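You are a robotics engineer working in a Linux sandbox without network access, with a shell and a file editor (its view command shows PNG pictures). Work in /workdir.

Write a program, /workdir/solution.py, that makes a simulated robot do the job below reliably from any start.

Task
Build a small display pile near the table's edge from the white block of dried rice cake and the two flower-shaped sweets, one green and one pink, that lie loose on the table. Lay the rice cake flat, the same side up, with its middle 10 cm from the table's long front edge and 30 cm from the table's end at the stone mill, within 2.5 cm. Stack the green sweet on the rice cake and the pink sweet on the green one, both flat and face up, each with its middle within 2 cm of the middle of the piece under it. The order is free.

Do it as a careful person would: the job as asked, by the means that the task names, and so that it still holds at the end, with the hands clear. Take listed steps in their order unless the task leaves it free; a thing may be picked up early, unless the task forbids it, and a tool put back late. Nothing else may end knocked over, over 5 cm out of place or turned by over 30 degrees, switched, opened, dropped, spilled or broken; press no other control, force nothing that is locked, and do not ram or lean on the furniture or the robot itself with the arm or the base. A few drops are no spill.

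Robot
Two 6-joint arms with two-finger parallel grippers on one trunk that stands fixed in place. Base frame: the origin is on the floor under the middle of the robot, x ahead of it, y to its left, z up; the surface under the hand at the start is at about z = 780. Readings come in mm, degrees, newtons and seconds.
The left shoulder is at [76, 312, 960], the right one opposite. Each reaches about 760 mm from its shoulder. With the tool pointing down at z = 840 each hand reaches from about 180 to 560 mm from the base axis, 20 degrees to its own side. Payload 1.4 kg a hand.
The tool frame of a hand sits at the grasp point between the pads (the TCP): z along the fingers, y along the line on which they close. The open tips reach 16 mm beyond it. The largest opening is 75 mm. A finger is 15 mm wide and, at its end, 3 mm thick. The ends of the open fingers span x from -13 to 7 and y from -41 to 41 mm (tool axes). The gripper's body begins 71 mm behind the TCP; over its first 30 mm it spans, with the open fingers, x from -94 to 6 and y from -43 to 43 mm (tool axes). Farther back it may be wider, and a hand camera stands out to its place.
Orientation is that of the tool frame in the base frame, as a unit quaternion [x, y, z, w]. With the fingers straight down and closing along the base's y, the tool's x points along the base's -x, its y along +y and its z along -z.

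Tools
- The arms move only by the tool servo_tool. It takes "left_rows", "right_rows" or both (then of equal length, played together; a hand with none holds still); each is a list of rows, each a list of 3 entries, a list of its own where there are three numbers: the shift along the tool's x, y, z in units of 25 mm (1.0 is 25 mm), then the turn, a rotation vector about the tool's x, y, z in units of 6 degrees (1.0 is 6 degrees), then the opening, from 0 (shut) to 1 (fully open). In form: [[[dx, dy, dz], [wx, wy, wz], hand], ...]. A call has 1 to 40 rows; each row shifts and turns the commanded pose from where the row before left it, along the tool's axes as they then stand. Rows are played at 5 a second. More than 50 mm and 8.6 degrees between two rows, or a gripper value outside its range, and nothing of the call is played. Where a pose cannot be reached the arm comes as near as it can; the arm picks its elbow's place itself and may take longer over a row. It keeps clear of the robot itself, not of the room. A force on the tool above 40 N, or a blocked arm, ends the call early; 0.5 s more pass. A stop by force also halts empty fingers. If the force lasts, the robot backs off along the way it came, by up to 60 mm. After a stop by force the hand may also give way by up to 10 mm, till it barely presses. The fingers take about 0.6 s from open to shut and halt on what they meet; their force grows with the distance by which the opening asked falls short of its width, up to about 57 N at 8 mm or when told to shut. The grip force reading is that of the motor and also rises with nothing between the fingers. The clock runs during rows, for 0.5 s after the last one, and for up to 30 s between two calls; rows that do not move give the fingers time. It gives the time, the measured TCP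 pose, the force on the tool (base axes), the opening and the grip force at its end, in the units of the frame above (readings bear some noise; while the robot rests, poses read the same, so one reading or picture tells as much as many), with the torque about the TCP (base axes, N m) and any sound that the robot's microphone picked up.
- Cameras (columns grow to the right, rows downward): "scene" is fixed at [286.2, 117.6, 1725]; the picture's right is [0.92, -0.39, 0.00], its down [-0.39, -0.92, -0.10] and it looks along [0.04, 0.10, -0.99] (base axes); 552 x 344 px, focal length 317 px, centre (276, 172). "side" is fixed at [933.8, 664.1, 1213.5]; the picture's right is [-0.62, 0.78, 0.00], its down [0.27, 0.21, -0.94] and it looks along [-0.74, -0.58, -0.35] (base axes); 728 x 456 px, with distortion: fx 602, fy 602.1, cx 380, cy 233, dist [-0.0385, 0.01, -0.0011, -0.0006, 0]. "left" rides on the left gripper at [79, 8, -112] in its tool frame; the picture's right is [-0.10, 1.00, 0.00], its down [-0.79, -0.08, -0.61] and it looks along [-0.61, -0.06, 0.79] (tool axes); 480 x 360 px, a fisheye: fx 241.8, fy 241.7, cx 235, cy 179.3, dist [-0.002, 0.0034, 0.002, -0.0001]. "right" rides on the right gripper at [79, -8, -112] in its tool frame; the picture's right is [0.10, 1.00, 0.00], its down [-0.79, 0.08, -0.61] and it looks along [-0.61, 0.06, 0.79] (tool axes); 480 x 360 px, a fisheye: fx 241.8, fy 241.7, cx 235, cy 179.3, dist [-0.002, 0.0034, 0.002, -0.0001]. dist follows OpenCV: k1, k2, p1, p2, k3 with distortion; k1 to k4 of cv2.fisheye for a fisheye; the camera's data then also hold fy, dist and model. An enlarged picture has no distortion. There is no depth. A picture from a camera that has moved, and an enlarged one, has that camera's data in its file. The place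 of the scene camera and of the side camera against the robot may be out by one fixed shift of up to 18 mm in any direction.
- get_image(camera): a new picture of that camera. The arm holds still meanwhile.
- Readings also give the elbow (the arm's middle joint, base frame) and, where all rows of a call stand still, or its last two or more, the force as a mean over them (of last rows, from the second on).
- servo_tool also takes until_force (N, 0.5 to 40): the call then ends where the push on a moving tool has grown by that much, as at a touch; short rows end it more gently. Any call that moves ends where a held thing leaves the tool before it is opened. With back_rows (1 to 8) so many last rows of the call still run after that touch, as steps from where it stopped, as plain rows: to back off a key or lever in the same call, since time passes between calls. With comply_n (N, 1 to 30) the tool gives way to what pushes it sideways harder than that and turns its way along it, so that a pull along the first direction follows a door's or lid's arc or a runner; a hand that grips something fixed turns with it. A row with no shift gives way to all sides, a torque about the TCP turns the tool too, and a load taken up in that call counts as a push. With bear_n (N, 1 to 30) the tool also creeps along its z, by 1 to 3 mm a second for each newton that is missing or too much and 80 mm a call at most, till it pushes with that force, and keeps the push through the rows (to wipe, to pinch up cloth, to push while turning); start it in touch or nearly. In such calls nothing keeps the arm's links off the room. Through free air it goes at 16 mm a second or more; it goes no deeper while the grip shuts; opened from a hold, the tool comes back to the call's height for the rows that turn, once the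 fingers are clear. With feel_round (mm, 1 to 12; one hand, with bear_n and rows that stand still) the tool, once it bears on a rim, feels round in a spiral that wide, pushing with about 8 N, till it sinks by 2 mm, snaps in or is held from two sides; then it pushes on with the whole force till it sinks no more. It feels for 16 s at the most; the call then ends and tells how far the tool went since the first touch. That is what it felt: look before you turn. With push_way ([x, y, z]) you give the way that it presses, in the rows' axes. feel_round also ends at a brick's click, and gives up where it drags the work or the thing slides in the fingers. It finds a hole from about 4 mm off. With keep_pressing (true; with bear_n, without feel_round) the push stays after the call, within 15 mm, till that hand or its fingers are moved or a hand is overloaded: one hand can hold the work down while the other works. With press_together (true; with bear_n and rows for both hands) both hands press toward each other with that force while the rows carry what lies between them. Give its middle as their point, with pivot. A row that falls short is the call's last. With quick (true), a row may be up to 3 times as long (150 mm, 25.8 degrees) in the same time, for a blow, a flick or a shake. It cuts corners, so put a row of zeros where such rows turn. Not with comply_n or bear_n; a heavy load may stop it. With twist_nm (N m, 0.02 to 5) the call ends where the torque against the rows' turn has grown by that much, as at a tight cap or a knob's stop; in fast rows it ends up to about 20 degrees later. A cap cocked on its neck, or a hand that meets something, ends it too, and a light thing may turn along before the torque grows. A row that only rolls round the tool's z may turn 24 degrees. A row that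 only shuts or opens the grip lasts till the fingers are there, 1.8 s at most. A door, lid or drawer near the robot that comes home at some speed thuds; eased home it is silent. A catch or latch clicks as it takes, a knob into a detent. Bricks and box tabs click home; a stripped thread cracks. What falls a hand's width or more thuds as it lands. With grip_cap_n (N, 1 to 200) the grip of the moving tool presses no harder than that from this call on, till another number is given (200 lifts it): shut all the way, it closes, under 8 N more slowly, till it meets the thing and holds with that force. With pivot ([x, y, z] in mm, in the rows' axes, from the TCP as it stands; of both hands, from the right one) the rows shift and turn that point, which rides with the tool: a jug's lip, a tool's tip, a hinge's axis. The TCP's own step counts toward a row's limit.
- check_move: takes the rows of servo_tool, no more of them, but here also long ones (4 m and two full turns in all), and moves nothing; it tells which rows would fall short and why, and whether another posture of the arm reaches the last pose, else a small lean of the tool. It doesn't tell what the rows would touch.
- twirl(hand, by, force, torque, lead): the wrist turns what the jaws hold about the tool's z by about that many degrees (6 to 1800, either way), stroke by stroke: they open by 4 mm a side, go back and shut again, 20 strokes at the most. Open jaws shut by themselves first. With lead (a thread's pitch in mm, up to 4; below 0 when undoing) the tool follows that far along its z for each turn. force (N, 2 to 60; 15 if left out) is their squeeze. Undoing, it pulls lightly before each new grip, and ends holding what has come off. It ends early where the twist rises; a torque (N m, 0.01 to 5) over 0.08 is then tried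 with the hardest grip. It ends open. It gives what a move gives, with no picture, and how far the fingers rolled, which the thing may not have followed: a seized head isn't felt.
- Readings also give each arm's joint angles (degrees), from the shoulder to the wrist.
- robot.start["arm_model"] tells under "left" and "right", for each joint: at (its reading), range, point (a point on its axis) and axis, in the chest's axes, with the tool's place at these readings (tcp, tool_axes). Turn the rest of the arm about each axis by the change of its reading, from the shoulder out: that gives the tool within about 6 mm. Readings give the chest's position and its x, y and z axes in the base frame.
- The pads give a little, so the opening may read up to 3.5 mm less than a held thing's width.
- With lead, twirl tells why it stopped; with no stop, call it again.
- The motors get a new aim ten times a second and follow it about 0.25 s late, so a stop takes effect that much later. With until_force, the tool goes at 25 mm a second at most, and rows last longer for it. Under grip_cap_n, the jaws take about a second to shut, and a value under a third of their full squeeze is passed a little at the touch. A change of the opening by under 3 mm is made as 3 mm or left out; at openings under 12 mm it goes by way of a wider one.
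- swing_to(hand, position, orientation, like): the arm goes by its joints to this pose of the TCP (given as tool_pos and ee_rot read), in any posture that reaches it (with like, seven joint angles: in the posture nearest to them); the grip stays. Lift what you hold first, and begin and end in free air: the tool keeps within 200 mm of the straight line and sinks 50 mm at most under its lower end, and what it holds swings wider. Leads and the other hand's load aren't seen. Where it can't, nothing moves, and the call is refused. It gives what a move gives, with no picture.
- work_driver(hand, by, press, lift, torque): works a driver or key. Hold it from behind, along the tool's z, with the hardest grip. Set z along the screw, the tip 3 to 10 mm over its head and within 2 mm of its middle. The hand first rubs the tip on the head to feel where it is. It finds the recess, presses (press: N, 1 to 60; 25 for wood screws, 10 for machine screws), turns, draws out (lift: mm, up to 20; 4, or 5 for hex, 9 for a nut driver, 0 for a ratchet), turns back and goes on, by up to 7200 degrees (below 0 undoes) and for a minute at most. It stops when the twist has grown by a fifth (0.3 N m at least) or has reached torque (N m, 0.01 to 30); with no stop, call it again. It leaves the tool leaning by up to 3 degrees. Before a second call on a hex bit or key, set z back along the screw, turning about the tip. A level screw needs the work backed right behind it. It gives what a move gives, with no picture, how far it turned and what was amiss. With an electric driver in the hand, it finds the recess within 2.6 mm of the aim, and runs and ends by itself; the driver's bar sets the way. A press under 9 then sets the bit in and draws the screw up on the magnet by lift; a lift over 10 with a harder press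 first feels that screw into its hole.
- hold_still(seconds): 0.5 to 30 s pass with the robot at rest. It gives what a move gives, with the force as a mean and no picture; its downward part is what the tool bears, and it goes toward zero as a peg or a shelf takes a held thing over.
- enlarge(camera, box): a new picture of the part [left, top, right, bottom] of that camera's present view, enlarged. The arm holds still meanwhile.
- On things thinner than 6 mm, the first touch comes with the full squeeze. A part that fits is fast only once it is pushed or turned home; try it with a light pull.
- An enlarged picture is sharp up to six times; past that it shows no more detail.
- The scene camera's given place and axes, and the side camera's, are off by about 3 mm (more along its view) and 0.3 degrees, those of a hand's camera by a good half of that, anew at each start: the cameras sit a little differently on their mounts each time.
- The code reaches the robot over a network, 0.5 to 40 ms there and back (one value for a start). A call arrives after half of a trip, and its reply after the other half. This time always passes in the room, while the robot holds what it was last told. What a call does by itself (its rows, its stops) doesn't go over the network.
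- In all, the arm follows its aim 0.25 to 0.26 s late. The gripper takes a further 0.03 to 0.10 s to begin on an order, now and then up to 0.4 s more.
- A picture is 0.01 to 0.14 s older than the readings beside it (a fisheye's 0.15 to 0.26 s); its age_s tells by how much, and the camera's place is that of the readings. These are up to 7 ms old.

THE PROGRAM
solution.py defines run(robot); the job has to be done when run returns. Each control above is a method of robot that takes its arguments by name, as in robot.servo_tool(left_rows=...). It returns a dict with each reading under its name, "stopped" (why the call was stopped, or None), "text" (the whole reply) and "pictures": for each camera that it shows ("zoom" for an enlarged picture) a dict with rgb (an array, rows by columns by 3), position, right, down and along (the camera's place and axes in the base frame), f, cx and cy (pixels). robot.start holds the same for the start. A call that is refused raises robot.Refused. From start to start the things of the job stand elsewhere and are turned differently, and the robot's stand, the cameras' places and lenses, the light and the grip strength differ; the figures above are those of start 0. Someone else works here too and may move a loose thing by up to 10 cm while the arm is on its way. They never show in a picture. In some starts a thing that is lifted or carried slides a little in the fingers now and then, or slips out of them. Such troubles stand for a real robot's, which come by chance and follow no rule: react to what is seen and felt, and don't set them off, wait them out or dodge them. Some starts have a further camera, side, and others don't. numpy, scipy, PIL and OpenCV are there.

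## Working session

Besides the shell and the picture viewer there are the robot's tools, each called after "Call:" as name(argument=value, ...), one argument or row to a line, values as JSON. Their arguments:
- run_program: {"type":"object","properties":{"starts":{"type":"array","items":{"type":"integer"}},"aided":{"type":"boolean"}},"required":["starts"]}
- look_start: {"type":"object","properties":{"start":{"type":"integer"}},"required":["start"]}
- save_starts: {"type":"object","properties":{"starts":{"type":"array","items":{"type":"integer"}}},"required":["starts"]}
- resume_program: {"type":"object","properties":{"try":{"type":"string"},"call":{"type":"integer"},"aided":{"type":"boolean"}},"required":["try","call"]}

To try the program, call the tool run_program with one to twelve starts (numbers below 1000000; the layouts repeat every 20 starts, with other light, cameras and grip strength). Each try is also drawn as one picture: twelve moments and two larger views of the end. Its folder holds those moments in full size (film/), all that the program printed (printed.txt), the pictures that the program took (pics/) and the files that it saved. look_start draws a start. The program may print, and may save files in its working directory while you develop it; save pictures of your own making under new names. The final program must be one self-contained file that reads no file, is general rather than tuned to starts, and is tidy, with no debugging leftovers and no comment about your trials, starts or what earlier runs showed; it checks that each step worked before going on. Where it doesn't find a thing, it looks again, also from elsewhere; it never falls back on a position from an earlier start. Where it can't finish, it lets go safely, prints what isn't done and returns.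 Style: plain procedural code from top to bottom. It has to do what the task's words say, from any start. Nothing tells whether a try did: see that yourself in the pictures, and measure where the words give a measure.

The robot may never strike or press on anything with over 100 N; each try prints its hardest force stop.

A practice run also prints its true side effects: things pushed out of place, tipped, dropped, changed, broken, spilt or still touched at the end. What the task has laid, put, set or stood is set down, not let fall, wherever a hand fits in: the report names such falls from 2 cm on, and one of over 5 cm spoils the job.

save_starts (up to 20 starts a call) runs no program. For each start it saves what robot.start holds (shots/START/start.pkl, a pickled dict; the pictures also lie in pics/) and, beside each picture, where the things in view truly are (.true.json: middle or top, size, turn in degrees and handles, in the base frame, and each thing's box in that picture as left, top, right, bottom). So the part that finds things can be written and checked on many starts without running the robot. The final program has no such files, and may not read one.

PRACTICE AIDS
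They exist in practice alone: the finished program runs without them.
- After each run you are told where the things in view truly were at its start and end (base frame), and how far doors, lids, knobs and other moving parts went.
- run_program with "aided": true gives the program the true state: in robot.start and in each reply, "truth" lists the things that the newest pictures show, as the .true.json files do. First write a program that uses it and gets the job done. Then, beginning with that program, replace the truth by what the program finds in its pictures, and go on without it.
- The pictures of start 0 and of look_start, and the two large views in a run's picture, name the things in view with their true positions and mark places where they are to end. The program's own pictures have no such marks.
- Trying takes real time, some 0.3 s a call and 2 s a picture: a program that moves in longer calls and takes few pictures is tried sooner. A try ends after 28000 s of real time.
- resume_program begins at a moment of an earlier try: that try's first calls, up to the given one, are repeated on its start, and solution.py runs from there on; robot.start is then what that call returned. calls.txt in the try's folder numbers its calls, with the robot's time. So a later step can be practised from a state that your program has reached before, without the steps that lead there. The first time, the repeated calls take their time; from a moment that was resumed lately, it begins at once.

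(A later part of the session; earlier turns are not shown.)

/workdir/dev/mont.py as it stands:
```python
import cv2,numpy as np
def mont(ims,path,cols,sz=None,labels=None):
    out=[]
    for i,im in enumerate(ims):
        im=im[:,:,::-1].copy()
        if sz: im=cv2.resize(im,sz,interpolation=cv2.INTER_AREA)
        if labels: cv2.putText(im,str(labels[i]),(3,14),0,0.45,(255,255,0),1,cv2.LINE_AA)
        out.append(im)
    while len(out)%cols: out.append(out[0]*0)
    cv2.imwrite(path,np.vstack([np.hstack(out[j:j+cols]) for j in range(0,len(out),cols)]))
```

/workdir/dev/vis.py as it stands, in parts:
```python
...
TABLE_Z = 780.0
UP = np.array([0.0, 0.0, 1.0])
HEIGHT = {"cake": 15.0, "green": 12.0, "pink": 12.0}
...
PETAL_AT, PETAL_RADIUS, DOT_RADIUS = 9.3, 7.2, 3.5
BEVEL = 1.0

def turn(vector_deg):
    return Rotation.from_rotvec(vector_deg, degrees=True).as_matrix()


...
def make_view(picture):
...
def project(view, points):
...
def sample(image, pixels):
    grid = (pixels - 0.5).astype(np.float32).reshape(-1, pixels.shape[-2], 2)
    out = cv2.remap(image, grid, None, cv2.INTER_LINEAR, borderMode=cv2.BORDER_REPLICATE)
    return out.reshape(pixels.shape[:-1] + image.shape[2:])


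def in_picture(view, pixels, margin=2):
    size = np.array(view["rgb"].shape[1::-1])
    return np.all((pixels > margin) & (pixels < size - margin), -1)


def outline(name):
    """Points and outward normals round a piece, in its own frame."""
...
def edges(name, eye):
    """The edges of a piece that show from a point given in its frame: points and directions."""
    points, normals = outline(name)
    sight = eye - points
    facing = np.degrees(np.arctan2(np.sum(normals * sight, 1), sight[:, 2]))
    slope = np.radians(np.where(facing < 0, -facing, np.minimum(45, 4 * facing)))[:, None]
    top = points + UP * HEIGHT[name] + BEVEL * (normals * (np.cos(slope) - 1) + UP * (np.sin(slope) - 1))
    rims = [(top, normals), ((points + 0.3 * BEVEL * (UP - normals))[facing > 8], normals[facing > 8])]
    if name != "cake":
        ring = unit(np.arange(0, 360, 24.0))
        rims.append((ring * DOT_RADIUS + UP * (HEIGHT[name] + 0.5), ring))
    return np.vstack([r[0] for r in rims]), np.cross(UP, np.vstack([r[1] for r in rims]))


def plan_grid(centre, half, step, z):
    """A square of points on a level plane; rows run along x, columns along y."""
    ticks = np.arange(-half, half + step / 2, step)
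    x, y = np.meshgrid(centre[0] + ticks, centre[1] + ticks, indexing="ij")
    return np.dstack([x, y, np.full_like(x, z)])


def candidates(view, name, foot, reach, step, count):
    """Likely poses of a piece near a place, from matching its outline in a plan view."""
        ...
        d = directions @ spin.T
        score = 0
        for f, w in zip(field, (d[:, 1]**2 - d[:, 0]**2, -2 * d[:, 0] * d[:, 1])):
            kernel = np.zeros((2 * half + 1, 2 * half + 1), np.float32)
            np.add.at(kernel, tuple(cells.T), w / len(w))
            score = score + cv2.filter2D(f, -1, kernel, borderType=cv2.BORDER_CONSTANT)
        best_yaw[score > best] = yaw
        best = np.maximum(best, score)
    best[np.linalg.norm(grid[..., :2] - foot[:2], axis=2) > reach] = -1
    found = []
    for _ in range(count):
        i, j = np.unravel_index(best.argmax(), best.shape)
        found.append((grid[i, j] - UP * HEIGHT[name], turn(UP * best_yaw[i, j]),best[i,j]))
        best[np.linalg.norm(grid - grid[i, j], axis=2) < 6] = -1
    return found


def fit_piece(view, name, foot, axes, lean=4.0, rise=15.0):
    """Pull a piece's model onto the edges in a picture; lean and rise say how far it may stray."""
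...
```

View /workdir/pics/a.png

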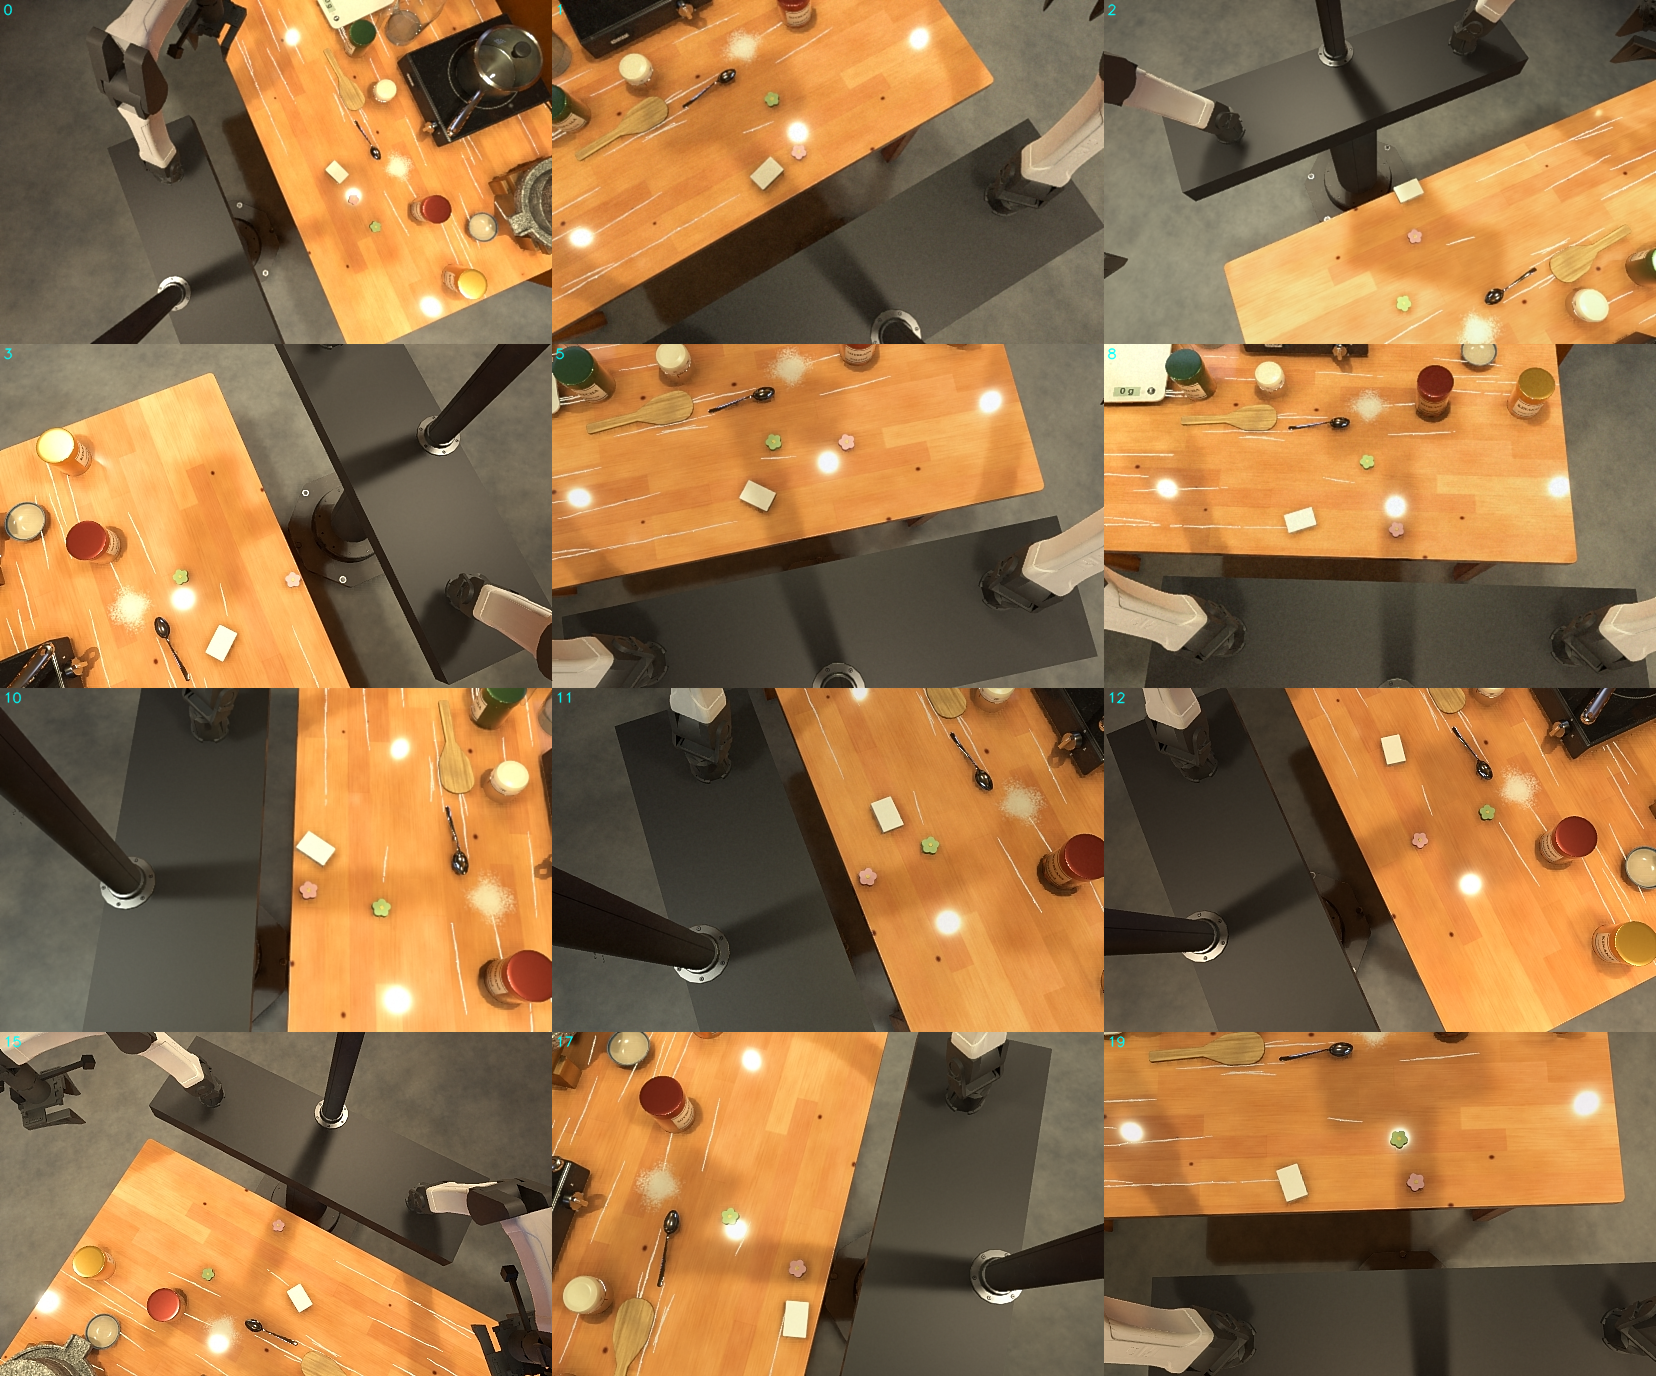

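View /workdir/pics/b.png

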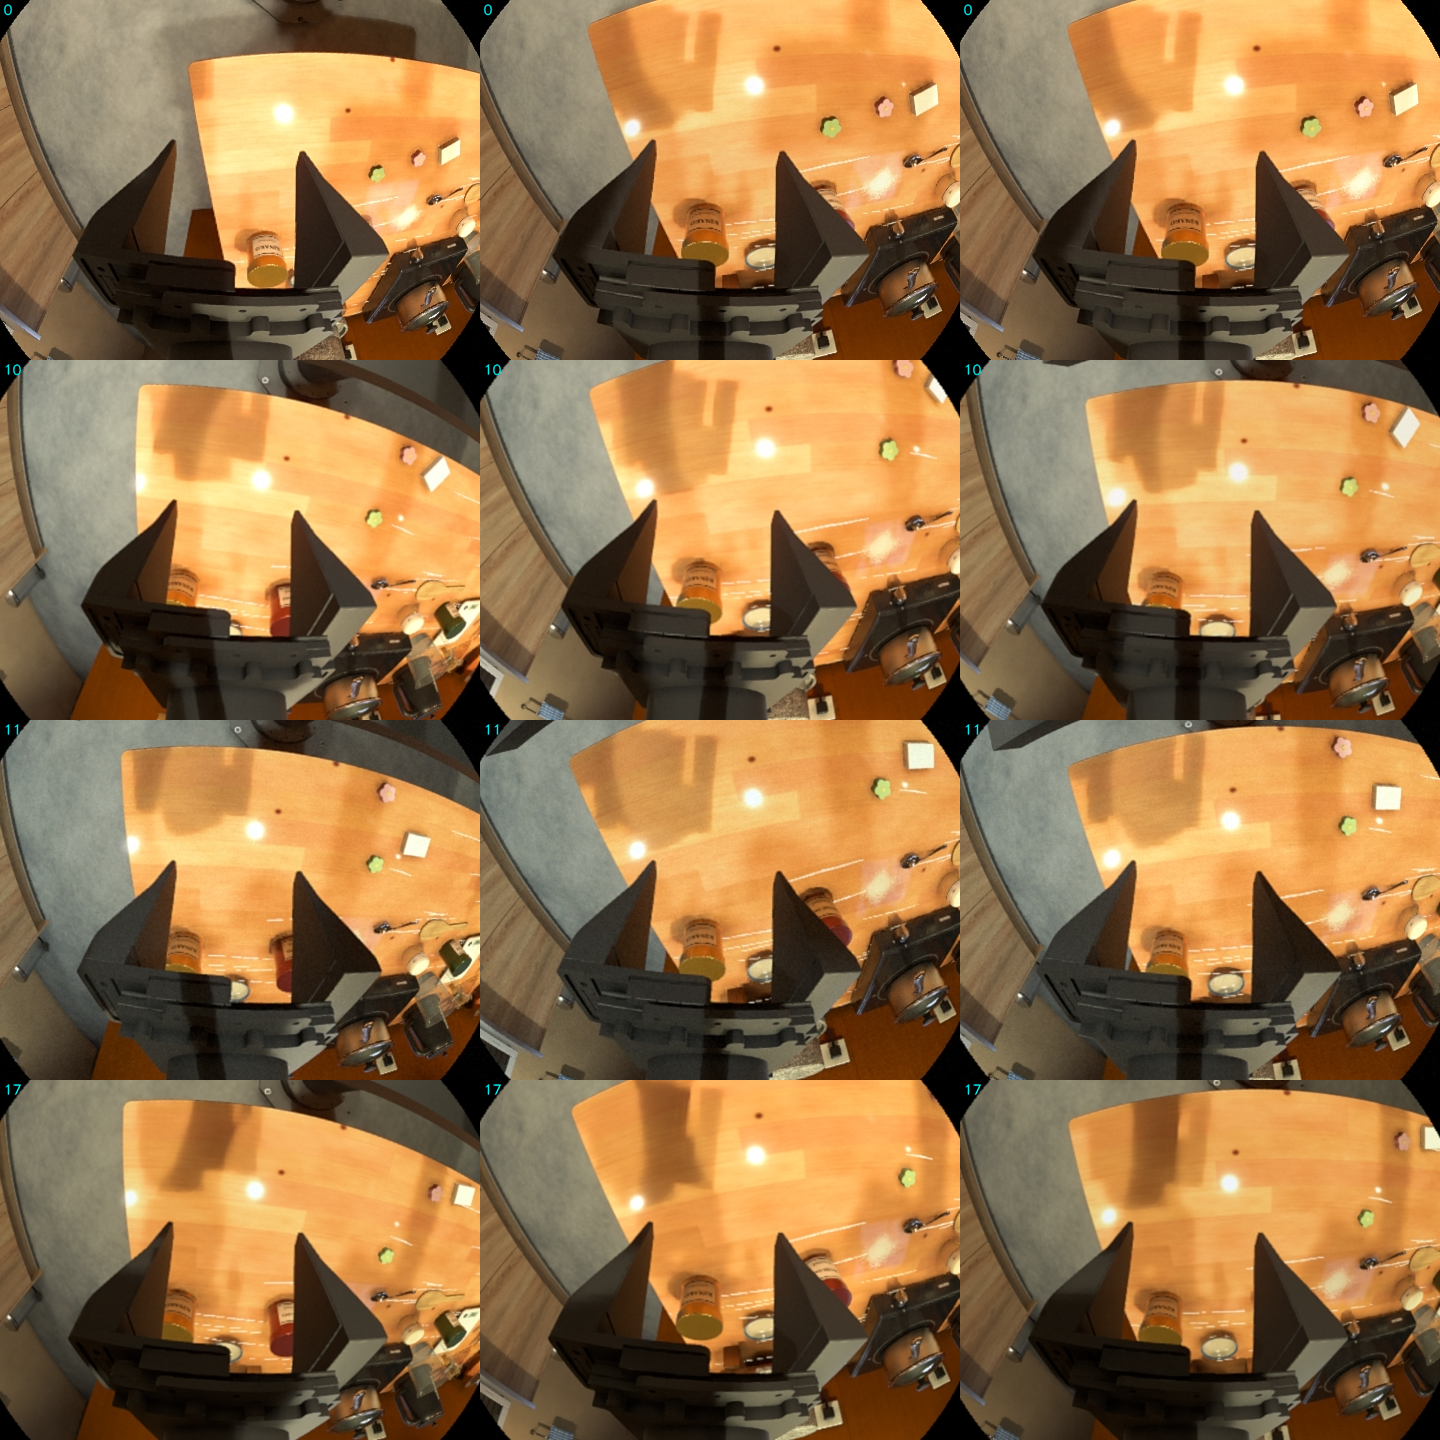

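```bash
cd /workdir && sed -i 's/^BEVEL = 1.0/BEVEL = {"cake": 2.0, "green": 1.3, "pink": 1.3}/; s/HEIGHT\[name\] + BEVEL \* /HEIGHT[name] + BEVEL[name] * /; s/0.3 \* BEVEL \* /0.3 * BEVEL[name] * /' dev/vis.py && cat > dev/t3.py <<'E'
import sys;sys.path.insert(0,'/workdir/dev')
from mont import *
from vis import *
import pickle,time,json
np.set_printoptions(suppress=True,linewidth=200)
for s in range(20):
    st=pickle.load(open(f'/workdir/shots/{s}/start.pkl','rb'))
    pic=st['pictures']['scene'];T=json.load(open(f'/workdir/shots/{s}/pics/000_scene.true.json'))['things']
    try:
        L=pickle.load(open(f'/workdir/runs/003_start{s}/log.pkl','rb'));pic=L[0]['pic'];T=L[0]['truth']
    except: pass
    T0=[t for t in T if 'cake' in t['name'] or 'sweet' in t['name']]
    if len(T0)<3: print(s,'hidden');continue
    v=make_view(pic);r=''
    g=sample(v['tint'],project(v,plan_grid([430,0],100,5,780))).reshape(-1,3);wood=np.median(g,0)
    for name,t in zip(['cake','green','pink'],T0):
        t0=time.time()
        C=candidates(v,name,np.array([400,40,780.]),380,1.5,40)
        d=[np.linalg.norm(c[0][:2]-t['centre'][:2]) for c in C]
        k=[i for i,x in enumerate(d) if x<25]
        if not k: r+=f' | {name} none';continue
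        c=C[k[0]]
        col=np.median(sample(v['tint'],project(v,(c[0]+UP*12+outline(name)[0]@c[1].T*.5))),0)
        r+=f' | {name[0]} rank {k[0]} {c[2]:.2f} d{d[k[0]]:.0f} {(col-wood).round(2)}'
    print(s,r,wood.round(2),round(time.time()-t0,1))
E
python dev/t3.py
```

```text
0  | c rank 0 0.77 d10 [-0.4  -0.43  0.11] | g rank 0 0.57 d8 [-0.43 -0.11  0.03] | p rank 12 0.23 d7 [-0.19 -0.47  0.08] [0.43 0.69 1.25] 0.7
1  | c rank 0 0.82 d18 [-0.35 -0.41  0.1 ] | g rank 0 0.67 d18 [-0.45 -0.08  0.03] | p rank 1 0.62 d18 [-0.2  -0.5   0.11] [0.43 0.67 1.22] 0.7
2  | c rank 0 0.74 d9 [-0.36 -0.46  0.11] | g rank 1 0.58 d7 [-0.46 -0.2   0.09] | p rank 0 0.73 d8 [-0.14 -0.51  0.08] [0.4  0.69 1.24] 0.8
3  | c rank 0 0.90 d8 [-0.43 -0.62  0.14] | g rank 1 0.60 d8 [-0.46 -0.14  0.06] | p rank 0 0.76 d7 [-0.3  -0.55  0.11] [0.43 0.71 1.25] 0.8
4  | c rank 0 0.88 d4 [-0.42 -0.54  0.13] | g rank 1 0.72 d3 [-0.47 -0.12  0.04] | p rank 0 0.78 d5 [-0.24 -0.52  0.1 ] [0.42 0.66 1.25] 0.8
5  | c rank 0 0.84 d13 [-0.36 -0.43  0.11] | g rank 1 0.68 d13 [-0.49 -0.11  0.05] | p rank 0 0.74 d14 [-0.21 -0.52  0.12] [0.44 0.68 1.21] 0.8
6  | c rank 0 0.70 d15 [-0.41 -0.51  0.14] | g rank 1 0.64 d16 [-0.45 -0.08  0.04] | p rank 0 0.70 d15 [-0.09 -0.46  0.01] [0.42 0.64 1.24] 0.7
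7  | c rank 0 0.88 d16 [-0.43 -0.56  0.14] | g rank 1 0.72 d14 [-0.48 -0.1   0.03] | p rank 0 0.78 d16 [-0.13 -0.5   0.07] [0.43 0.71 1.24] 0.8
8  | c rank 0 0.83 d12 [-0.39 -0.48  0.12] | g rank 0 0.64 d12 [-0.45 -0.09  0.05] | p rank 1 0.62 d14 [-0.11 -0.45  0.04] [0.39 0.63 1.25] 0.7
9  | c rank 0 0.86 d12 [-0.48 -0.45  0.14] | g rank 1 0.75 d13 [-0.5  -0.13  0.07] | p rank 0 0.77 d10 [-0.22 -0.51  0.1 ] [0.53 0.73 1.22] 0.7
10  | c rank 0 0.82 d8 [-0.41 -0.55  0.12] | g rank 1 0.71 d7 [-0.46 -0.1   0.04] | p rank 0 0.73 d8 [-0.1  -0.45  0.05] [0.41 0.67 1.26] 0.7
11  | c rank 0 0.84 d17 [-0.39 -0.49  0.13] | g rank 0 0.73 d16 [-0.5  -0.15  0.05] | p rank 1 0.72 d18 [-0.14 -0.51  0.07] [0.43 0.69 1.22] 0.7
12  | c rank 0 0.85 d13 [-0.39 -0.46  0.14] | g rank 1 0.70 d11 [-0.49 -0.1   0.03] | p rank 0 0.75 d14 [-0.13 -0.49  0.07] [0.47 0.7  1.21] 0.8
13  | c rank 0 0.68 d14 [-0.34 -0.4   0.1 ] | g rank 1 0.56 d13 [-0.43 -0.07  0.02] | p rank 0 0.66 d14 [-0.18 -0.48  0.1 ] [0.47 0.68 1.22] 0.8
14  | c rank 0 0.84 d11 [-0.41 -0.51  0.16] | g rank 1 0.66 d12 [-0.48 -0.1   0.04] | p rank 0 0.73 d12 [-0.18 -0.51  0.11] [0.45 0.7  1.21] 0.8
15  | c rank 0 0.88 d15 [-0.43 -0.53  0.14] | g rank 1 0.62 d13 [-0.45 -0.1   0.03] | p rank 0 0.70 d13 [-0.11 -0.46  0.05] [0.43 0.67 1.25] 0.8
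16  | c rank 0 0.67 d10 [-0.39 -0.46  0.17] | g rank 1 0.71 d10 [-0.5  -0.11  0.04] | p rank 0 0.78 d7 [-0.14 -0.5   0.08] [0.44 0.69 1.16] 0.8
17  | c rank 0 0.83 d8 [-0.4  -0.48  0.15] | g rank 1 0.51 d6 [-0.48 -0.17  0.09] | p rank 0 0.77 d9 [-0.11 -0.46  0.05] [0.43 0.67 1.22] 0.8
18  | c rank 0 0.85 d14 [-0.41 -0.48  0.16] | g rank 1 0.67 d12 [-0.5  -0.12  0.08] | p rank 0 0.80 d15 [-0.19 -0.52  0.13] [0.46 0.7  1.21] 0.7
19  | c rank 0 0.88 d14 [-0.38 -0.44  0.15] | g rank 1 0.63 d13 [-0.49 -0.1   0.05] | p rank 0 0.78 d12 [-0.12 -0.5   0.06] [0.44 0.67 1.2 ] 0.7
```

```bash
cd /workdir && python - <<'E'
import re
s=open('dev/vis.py').read()
s=s.replace('''BEVEL = {''','''COLOUR = {"cake": (0.1, 0.24), "green": (0.0, 0.58), "pink": (0.33, 0.2)}
BEVEL = {''')
s=s.replace('''    best[np.linalg.norm(grid[..., :2] - foot[:2], axis=2) > reach] = -1
''','''    best -= 0.6 * np.linalg.norm(cv2.GaussianBlur(plan, (0, 0), 4 / step)[..., :2] - COLOUR[name], axis=2)
    best[np.linalg.norm(grid[..., :2] - foot[:2], axis=2) > reach] = -1
''')
s+='''

def wood_in(view, grid):
    """Which points of a plan grid show the table's wood, and which are in the picture at all."""
    pixels = project(view, grid)
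    rgb = sample(view["rgb"], pixels).astype(np.float32)
    seen = in_picture(view, pixels)
    warmth = (rgb[..., 0] - rgb[..., 2]) * seen
    return warmth > 0.45 * np.percentile(warmth[seen], 90), seen


def table_edge(view, axis):
    """Points on the straight border where the table begins along x (axis 0) or y (axis 1)."""
    grid = plan_grid([400, -150], 500, 2.0, TABLE_Z)
    wood, seen = wood_in(view, grid)
    _, labels, stats, _ = cv2.connectedComponentsWithStats(wood.astype(np.uint8), connectivity=4)
    table = labels == 1 + stats[1:, cv2.CC_STAT_AREA].argmax()
    if axis:
        grid, table, seen = grid.swapaxes(0, 1), table.T, seen.T
    first, lanes = table.argmax(0), np.arange(len(grid))
    points = (grid[first, lanes] - np.eye(3)[axis])[(first > 5) & seen[first - 5, lanes]]
    best = points[:0]
    for slope in np.arange(-0.25, 0.25, 0.005):
        offsets = points[:, axis] - slope * points[:, 1 - axis]
        close = np.abs(offsets[:, None] - offsets) < 2.0
        if len(points) and close.sum(1).max() > len(best):
            best = points[close[close.sum(1).argmax()]]
    return best
'''
open('dev/vis.py','w').write(s)
E
cat > dev/t4.py <<'E'
import sys;sys.path.insert(0,'/workdir/dev')
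from mont import *
from vis import *
import pickle,time,json
np.set_printoptions(suppress=True,linewidth=200)
ims=[];lab=[]
for s in range(20):
    st=pickle.load(open(f'/workdir/shots/{s}/start.pkl','rb'))
    pic=st['pictures']['scene'];T=json.load(open(f'/workdir/shots/{s}/pics/000_scene.true.json'))['things']
    try:
        L=pickle.load(open(f'/workdir/runs/003_start{s}/log.pkl','rb'));pic=L[0]['pic'];T=L[0]['truth']
    except: pass
    T0=[t for t in T if 'cake' in t['name'] or 'sweet' in t['name']]
    strip=[t for t in T if 'strip' in t['name']][0]['top']
    v=make_view(pic);t0=time.time()
    F,E=table_edge(v,0),table_edge(v,1)
    c=candidates(v,'pink',np.array([400,40,780.]),380,1.5,1)[0];off=c[0][:2]-T0[2]['centre'][:2]
    pf=np.polyfit(F[:,1],F[:,0],1);r=f'{s} off {off.round(0)} front n{len(F)} sl{pf[0]:.3f} err {np.polyval(pf,strip[1]-450)-(strip[0]-140)-off[0]:.1f}'
    if len(E)>3:
        pe=np.polyfit(E[:,0],E[:,1],1);r+=f' end n{len(E)} x {E[:,0].min():.0f}..{E[:,0].max():.0f} sl{pe[0]:.3f} err {E[:,1].mean()+pf[0]*(E[:,0].mean()-strip[0]+40)-(strip[1]-750)-off[1]:.1f}'
    print(r,round(time.time()-t0,1))
    im=pic['rgb'].copy()
    for P,col in((F,(0,255,0)),(E,(0,255,255))):
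        for u in project(v,P): cv2.circle(im,tuple(u.astype(int)),1,col,-1)
    ims.append(im);lab.append(s)
mont(ims,'/workdir/pics/a.png',5,(368,230),lab)
E
python dev/t4.py
```

```text
0 off [ 24. -90.] front n331 sl-0.005 err -27.0 end n211 x 458..880 sl-0.000 err 93.6 0.5
1 off [ 14. -11.] front n409 sl-0.002 err -2.7 end n107 x 288..500 sl-0.001 err -2.0 0.4
2 off [ 4. -7.] front n359 sl-0.009 err -1.7 end n83 x 328..492 sl0.007 err -3.5 0.4
3 off [-5.  4.] front n356 sl-0.004 err -0.1 end n225 x 332..816 sl0.001 err -0.0 0.4
4 off [2. 4.] front n157 sl0.003 err -1.6 end n121 x 480..796 sl-0.000 err 1.4 0.4
5 off [12. -6.] front n409 sl0.004 err -2.9 end n152 x 232..534 sl-0.007 err 0.5 0.5
6 off [ 9. 12.] front n189 sl-0.003 err -0.3 end n230 x 238..696 sl0.001 err 0.6 0.4
7 off [-14.   8.] front n280 sl-0.002 err 0.2 end n161 x 260..580 sl-0.001 err -1.5 0.4
8 off [-8. 10.] front n350 sl0.001 err -2.6 end n216 x 214..680 sl-0.003 err -1.1 0.4
9 off [-2. 10.] front n375 sl0.003 err -1.2 end n23 x 320..364 sl-0.032 err 1.1 0.4
10 off [ 6. -6.] front n280 sl-0.003 err -2.0 end n4 x 710..716 sl0.700 err 743.4 0.4
11 off [16. -8.] front n287 sl0.000 err -1.3 0.4
12 off [-6. 12.] front n335 sl-0.004 err 0.6 end n100 x 464..662 sl0.000 err -2.3 0.4
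13 off [-10. -10.] front n373 sl-0.009 err -2.0 end n123 x 266..848 sl-0.019 err 3.7 0.5
14 off [-11.   5.] front n322 sl0.010 err -1.4 end n238 x 262..736 sl-0.008 err -2.0 0.4
15 off [ -6. -11.] front n386 sl0.000 err -1.1 end n289 x 222..854 sl0.001 err 0.1 0.5
16 off [-2. -7.] front n223 sl-0.004 err 0.7 end n123 x 324..568 sl-0.002 err -0.0 0.4
17 off [-8.  4.] front n336 sl0.000 err -1.0 end n35 x 692..846 sl-0.184 err 212.7 0.4
18 off [-14.   6.] front n188 sl0.000 err -0.4 end n89 x 260..436 sl-0.002 err -3.4 0.4
19 off [ -5. -11.] front n363 sl0.007 err -2.0 end n157 x 266..578 sl-0.009 err 1.2 0.4
```

View /workdir/pics/a.png

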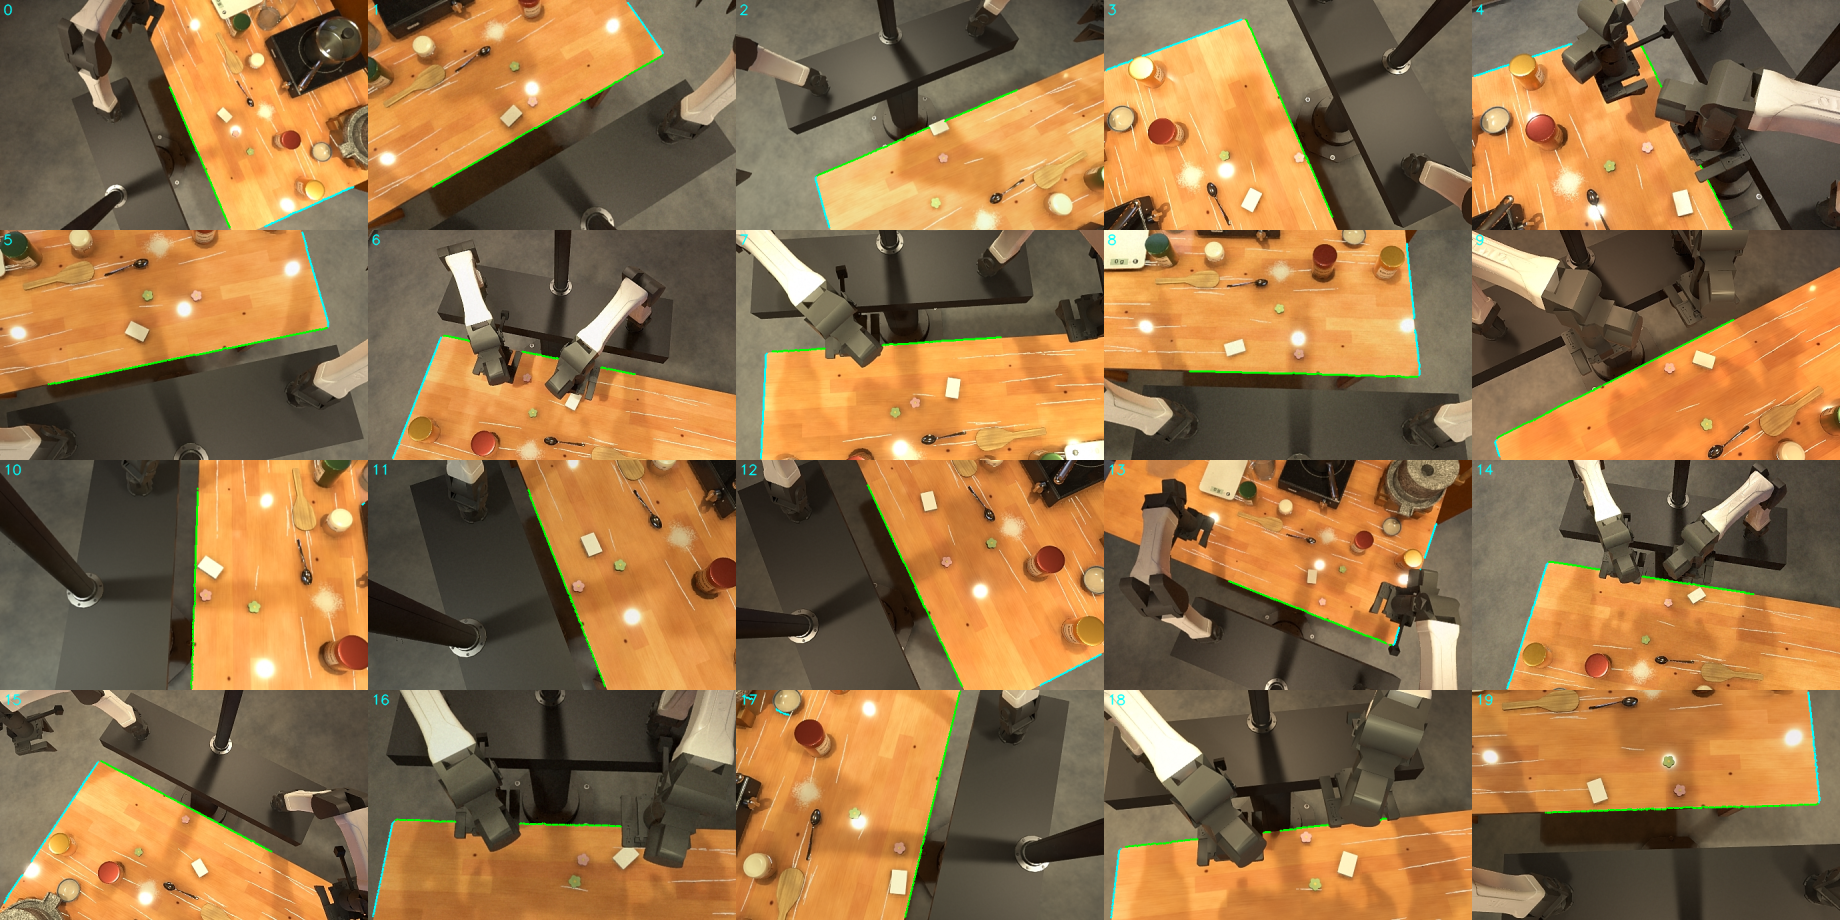

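```bash
cd /workdir && sed -i 's/best -= 0.6 \* np.linalg.norm/best -= np.linalg.norm/' dev/vis.py && cat > dev/t5.py <<'E'
import sys;sys.path.insert(0,'/workdir/dev')
from mont import *
from vis import *
from scipy.optimize import least_squares
import pickle,time,json
np.set_printoptions(suppress=True,linewidth=200)
def on_level(eye,rays,z): return eye+rays*(z-eye[2])/rays[...,2:]
ims=[];lab=[];errs=[[],[],[]]
for s in [0,1,2,3,5,8,10,11,12,15,17,19]:
    L=pickle.load(open(f'/workdir/runs/003_start{s}/log.pkl','rb'));T=L[0]['truth']
    T0=[t for t in T if 'cake' in t['name'] or 'sweet' in t['name']]
    strip=[t for t in T if 'strip' in t['name']][0]['top']
    sv=make_view(L[0]['pic']);F=table_edge(sv,0);pf=np.polyfit(F[:,1],F[:,0],1)
    M={}
    for i,n in enumerate(['cake','green','pink']):
        v=make_view(L[1+i]['pic']);c=np.r_[T0[i]['centre'][:2],780.]
        M[n]=max([fit_piece(v,n,a,b,0.3,0.3) for a,b,_ in candidates(v,n,c,40,0.7,3)],key=lambda f:f['support'])
    off=np.mean([M[n]['foot'][:2]-t['centre'][:2] for n,t in zip(M,T0)],0)
    r=f'{s} sup {[round(m["support"],2) for m in M.values()]}'
    for k,e in enumerate([e for e in L if e['tag']=='end']):
        v=make_view(e['pic']);eye=v['position']
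        Fh,Eh=table_edge(v,0),table_edge(v,1)
        pairs=[]
        for n in M:
            f=max([fit_piece(v,n,a,b,4,3) for a,b,_ in candidates(v,n,M[n]['foot'],70,1.0,2)],key=lambda f:f['support']-np.linalg.norm(f['colour'][:2]-COLOUR[n]))
            if f['support']>0.5 and np.linalg.norm(f['colour'][:2]-COLOUR[n])<0.35: pairs.append((f['foot']+f['axes'][:,2]*HEIGHT[n],M[n]['foot']+UP*HEIGHT[n]))
        def misses(x):
            spin=turn(x[3:6]);e2=eye+x[:3]
            fr=on_level(e2,(Fh-eye)@spin.T,780);en=on_level(e2,(Eh-eye)@spin.T,780)
            out=[x[:3]/[20,20,10],x[3:6]/5,(fr[:,0]-np.polyval(pf,fr[:,1]))/len(fr)**.5*2,(en[:,1]+pf[0]*en[:,0]-x[6])/len(en)**.5*2]
            out+=[(on_level(e2,spin@(a-eye),b[2])-b)[:2]/1.0 for a,b in pairs]
            return np.concatenate(out)
        o=least_squares(misses,np.r_[np.zeros(6),Eh[:,1].mean()])
        err=o.x[6]-pf[0]*(strip[0]-40)-(strip[1]-750)-off[1]
        J=o.jac;sd=np.sqrt(np.linalg.inv(J.T@J)[6,6])
        errs[k].append(err)
        r+=f' | n{len(Fh)},{len(Eh)} p{len(pairs)} err {err:.1f} sd {sd:.1f} c{o.cost:.1f}'
        im=e['pic']['rgb'].copy()
        for P,col in((Fh,(0,255,0)),(Eh,(0,255,255)),(np.array([a for a,b in pairs]).reshape(-1,3),(0,0,255))):
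            for u in project(v,P): cv2.circle(im,tuple(u.astype(int)),2,col,-1)
        if k==0: ims.append(im);lab.append(s)
    print(r)
print(np.mean(errs,1),np.std(errs,1))
mont(ims,'/workdir/pics/a.png',4,(360,270),lab)
E
python dev/t5.py
```

```text
0 sup [0.66, 0.85, 0.77] | n268,143 p3 err -4.2 sd 1.9 c3.3 | n33,143 p3 err -24.6 sd 3.0 c68.8 | n29,146 p3 err -22.4 sd 3.0 c64.3
1 sup [0.81, 0.9, 0.94] | n308,115 p3 err -13.9 sd 4.1 c7.0 | n32,159 p2 err -8.3 sd 6.4 c3.9 | n107,139 p3 err -7.6 sd 4.2 c4.2
2 sup [0.67, 0.92, 0.91] | n194,127 p3 err -2.0 sd 2.9 c6.6 | n48,163 p2 err -5.6 sd 3.6 c2.8 | n48,163 p2 err -5.6 sd 3.6 c2.7
3 sup [0.97, 0.9, 0.94] | n135,121 p1 err 4.7 sd 4.6 c4.3 | n47,151 p2 err -0.9 sd 5.2 c2.9 | n47,151 p2 err -1.3 sd 5.2 c2.2
5 sup [0.83, 0.91, 0.93] | n323,106 p3 err 51.9 sd 2.8 c183.6 | n57,174 p3 err 0.0 sd 4.0 c6.1 | n292,156 p3 err 0.8 sd 3.5 c5.8
8 sup [0.82, 0.89, 0.92] | n330,129 p3 err 3.1 sd 3.3 c3.2 | n49,151 p2 err 3.0 sd 8.6 c2.5 | n299,116 p3 err 2.4 sd 3.6 c3.2
10 sup [0.83, 0.92, 0.93] | n335,105 p3 err 3.8 sd 4.2 c3.6 | n38,156 p2 err -0.4 sd 5.5 c4.2 | n312,103 p3 err 5.1 sd 4.5 c3.3
11 sup [0.83, 0.9, 0.92] | n335,106 p3 err 0.2 sd 4.6 c3.0 | n47,157 p2 err -0.2 sd 7.6 c2.9 | n226,134 p3 err -0.9 sd 5.3 c3.6
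12 sup [0.78, 0.91, 0.91] | n309,111 p3 err -2.3 sd 2.5 c3.6 | n39,160 p2 err -2.5 sd 5.8 c3.1 | n103,140 p3 err -5.9 sd 2.7 c2.9
15 sup [0.84, 0.89, 0.95] | n331,112 p2 err 9.1 sd 7.1 c4.2 | n77,161 p3 err -0.4 sd 2.5 c4.7 | n302,96 p3 err 0.8 sd 2.4 c5.0
17 sup [0.7, 0.86, 0.96] | n338,117 p3 err -11.9 sd 4.0 c8.5 | n31,165 p1 err 4.7 sd 14.8 c3.2 | n299,127 p2 err -8.6 sd 4.9 c2.4
19 sup [0.93, 0.86, 0.91] | n296,128 p2 err 1.9 sd 5.3 c2.4 | n53,168 p2 err 1.4 sd 9.1 c3.7 | n84,145 p2 err 0.5 sd 8.8 c2.5
[ 3.37919395 -2.81832708 -3.5573795 ] [15.92915934  7.36934542  6.9826291 ]
```

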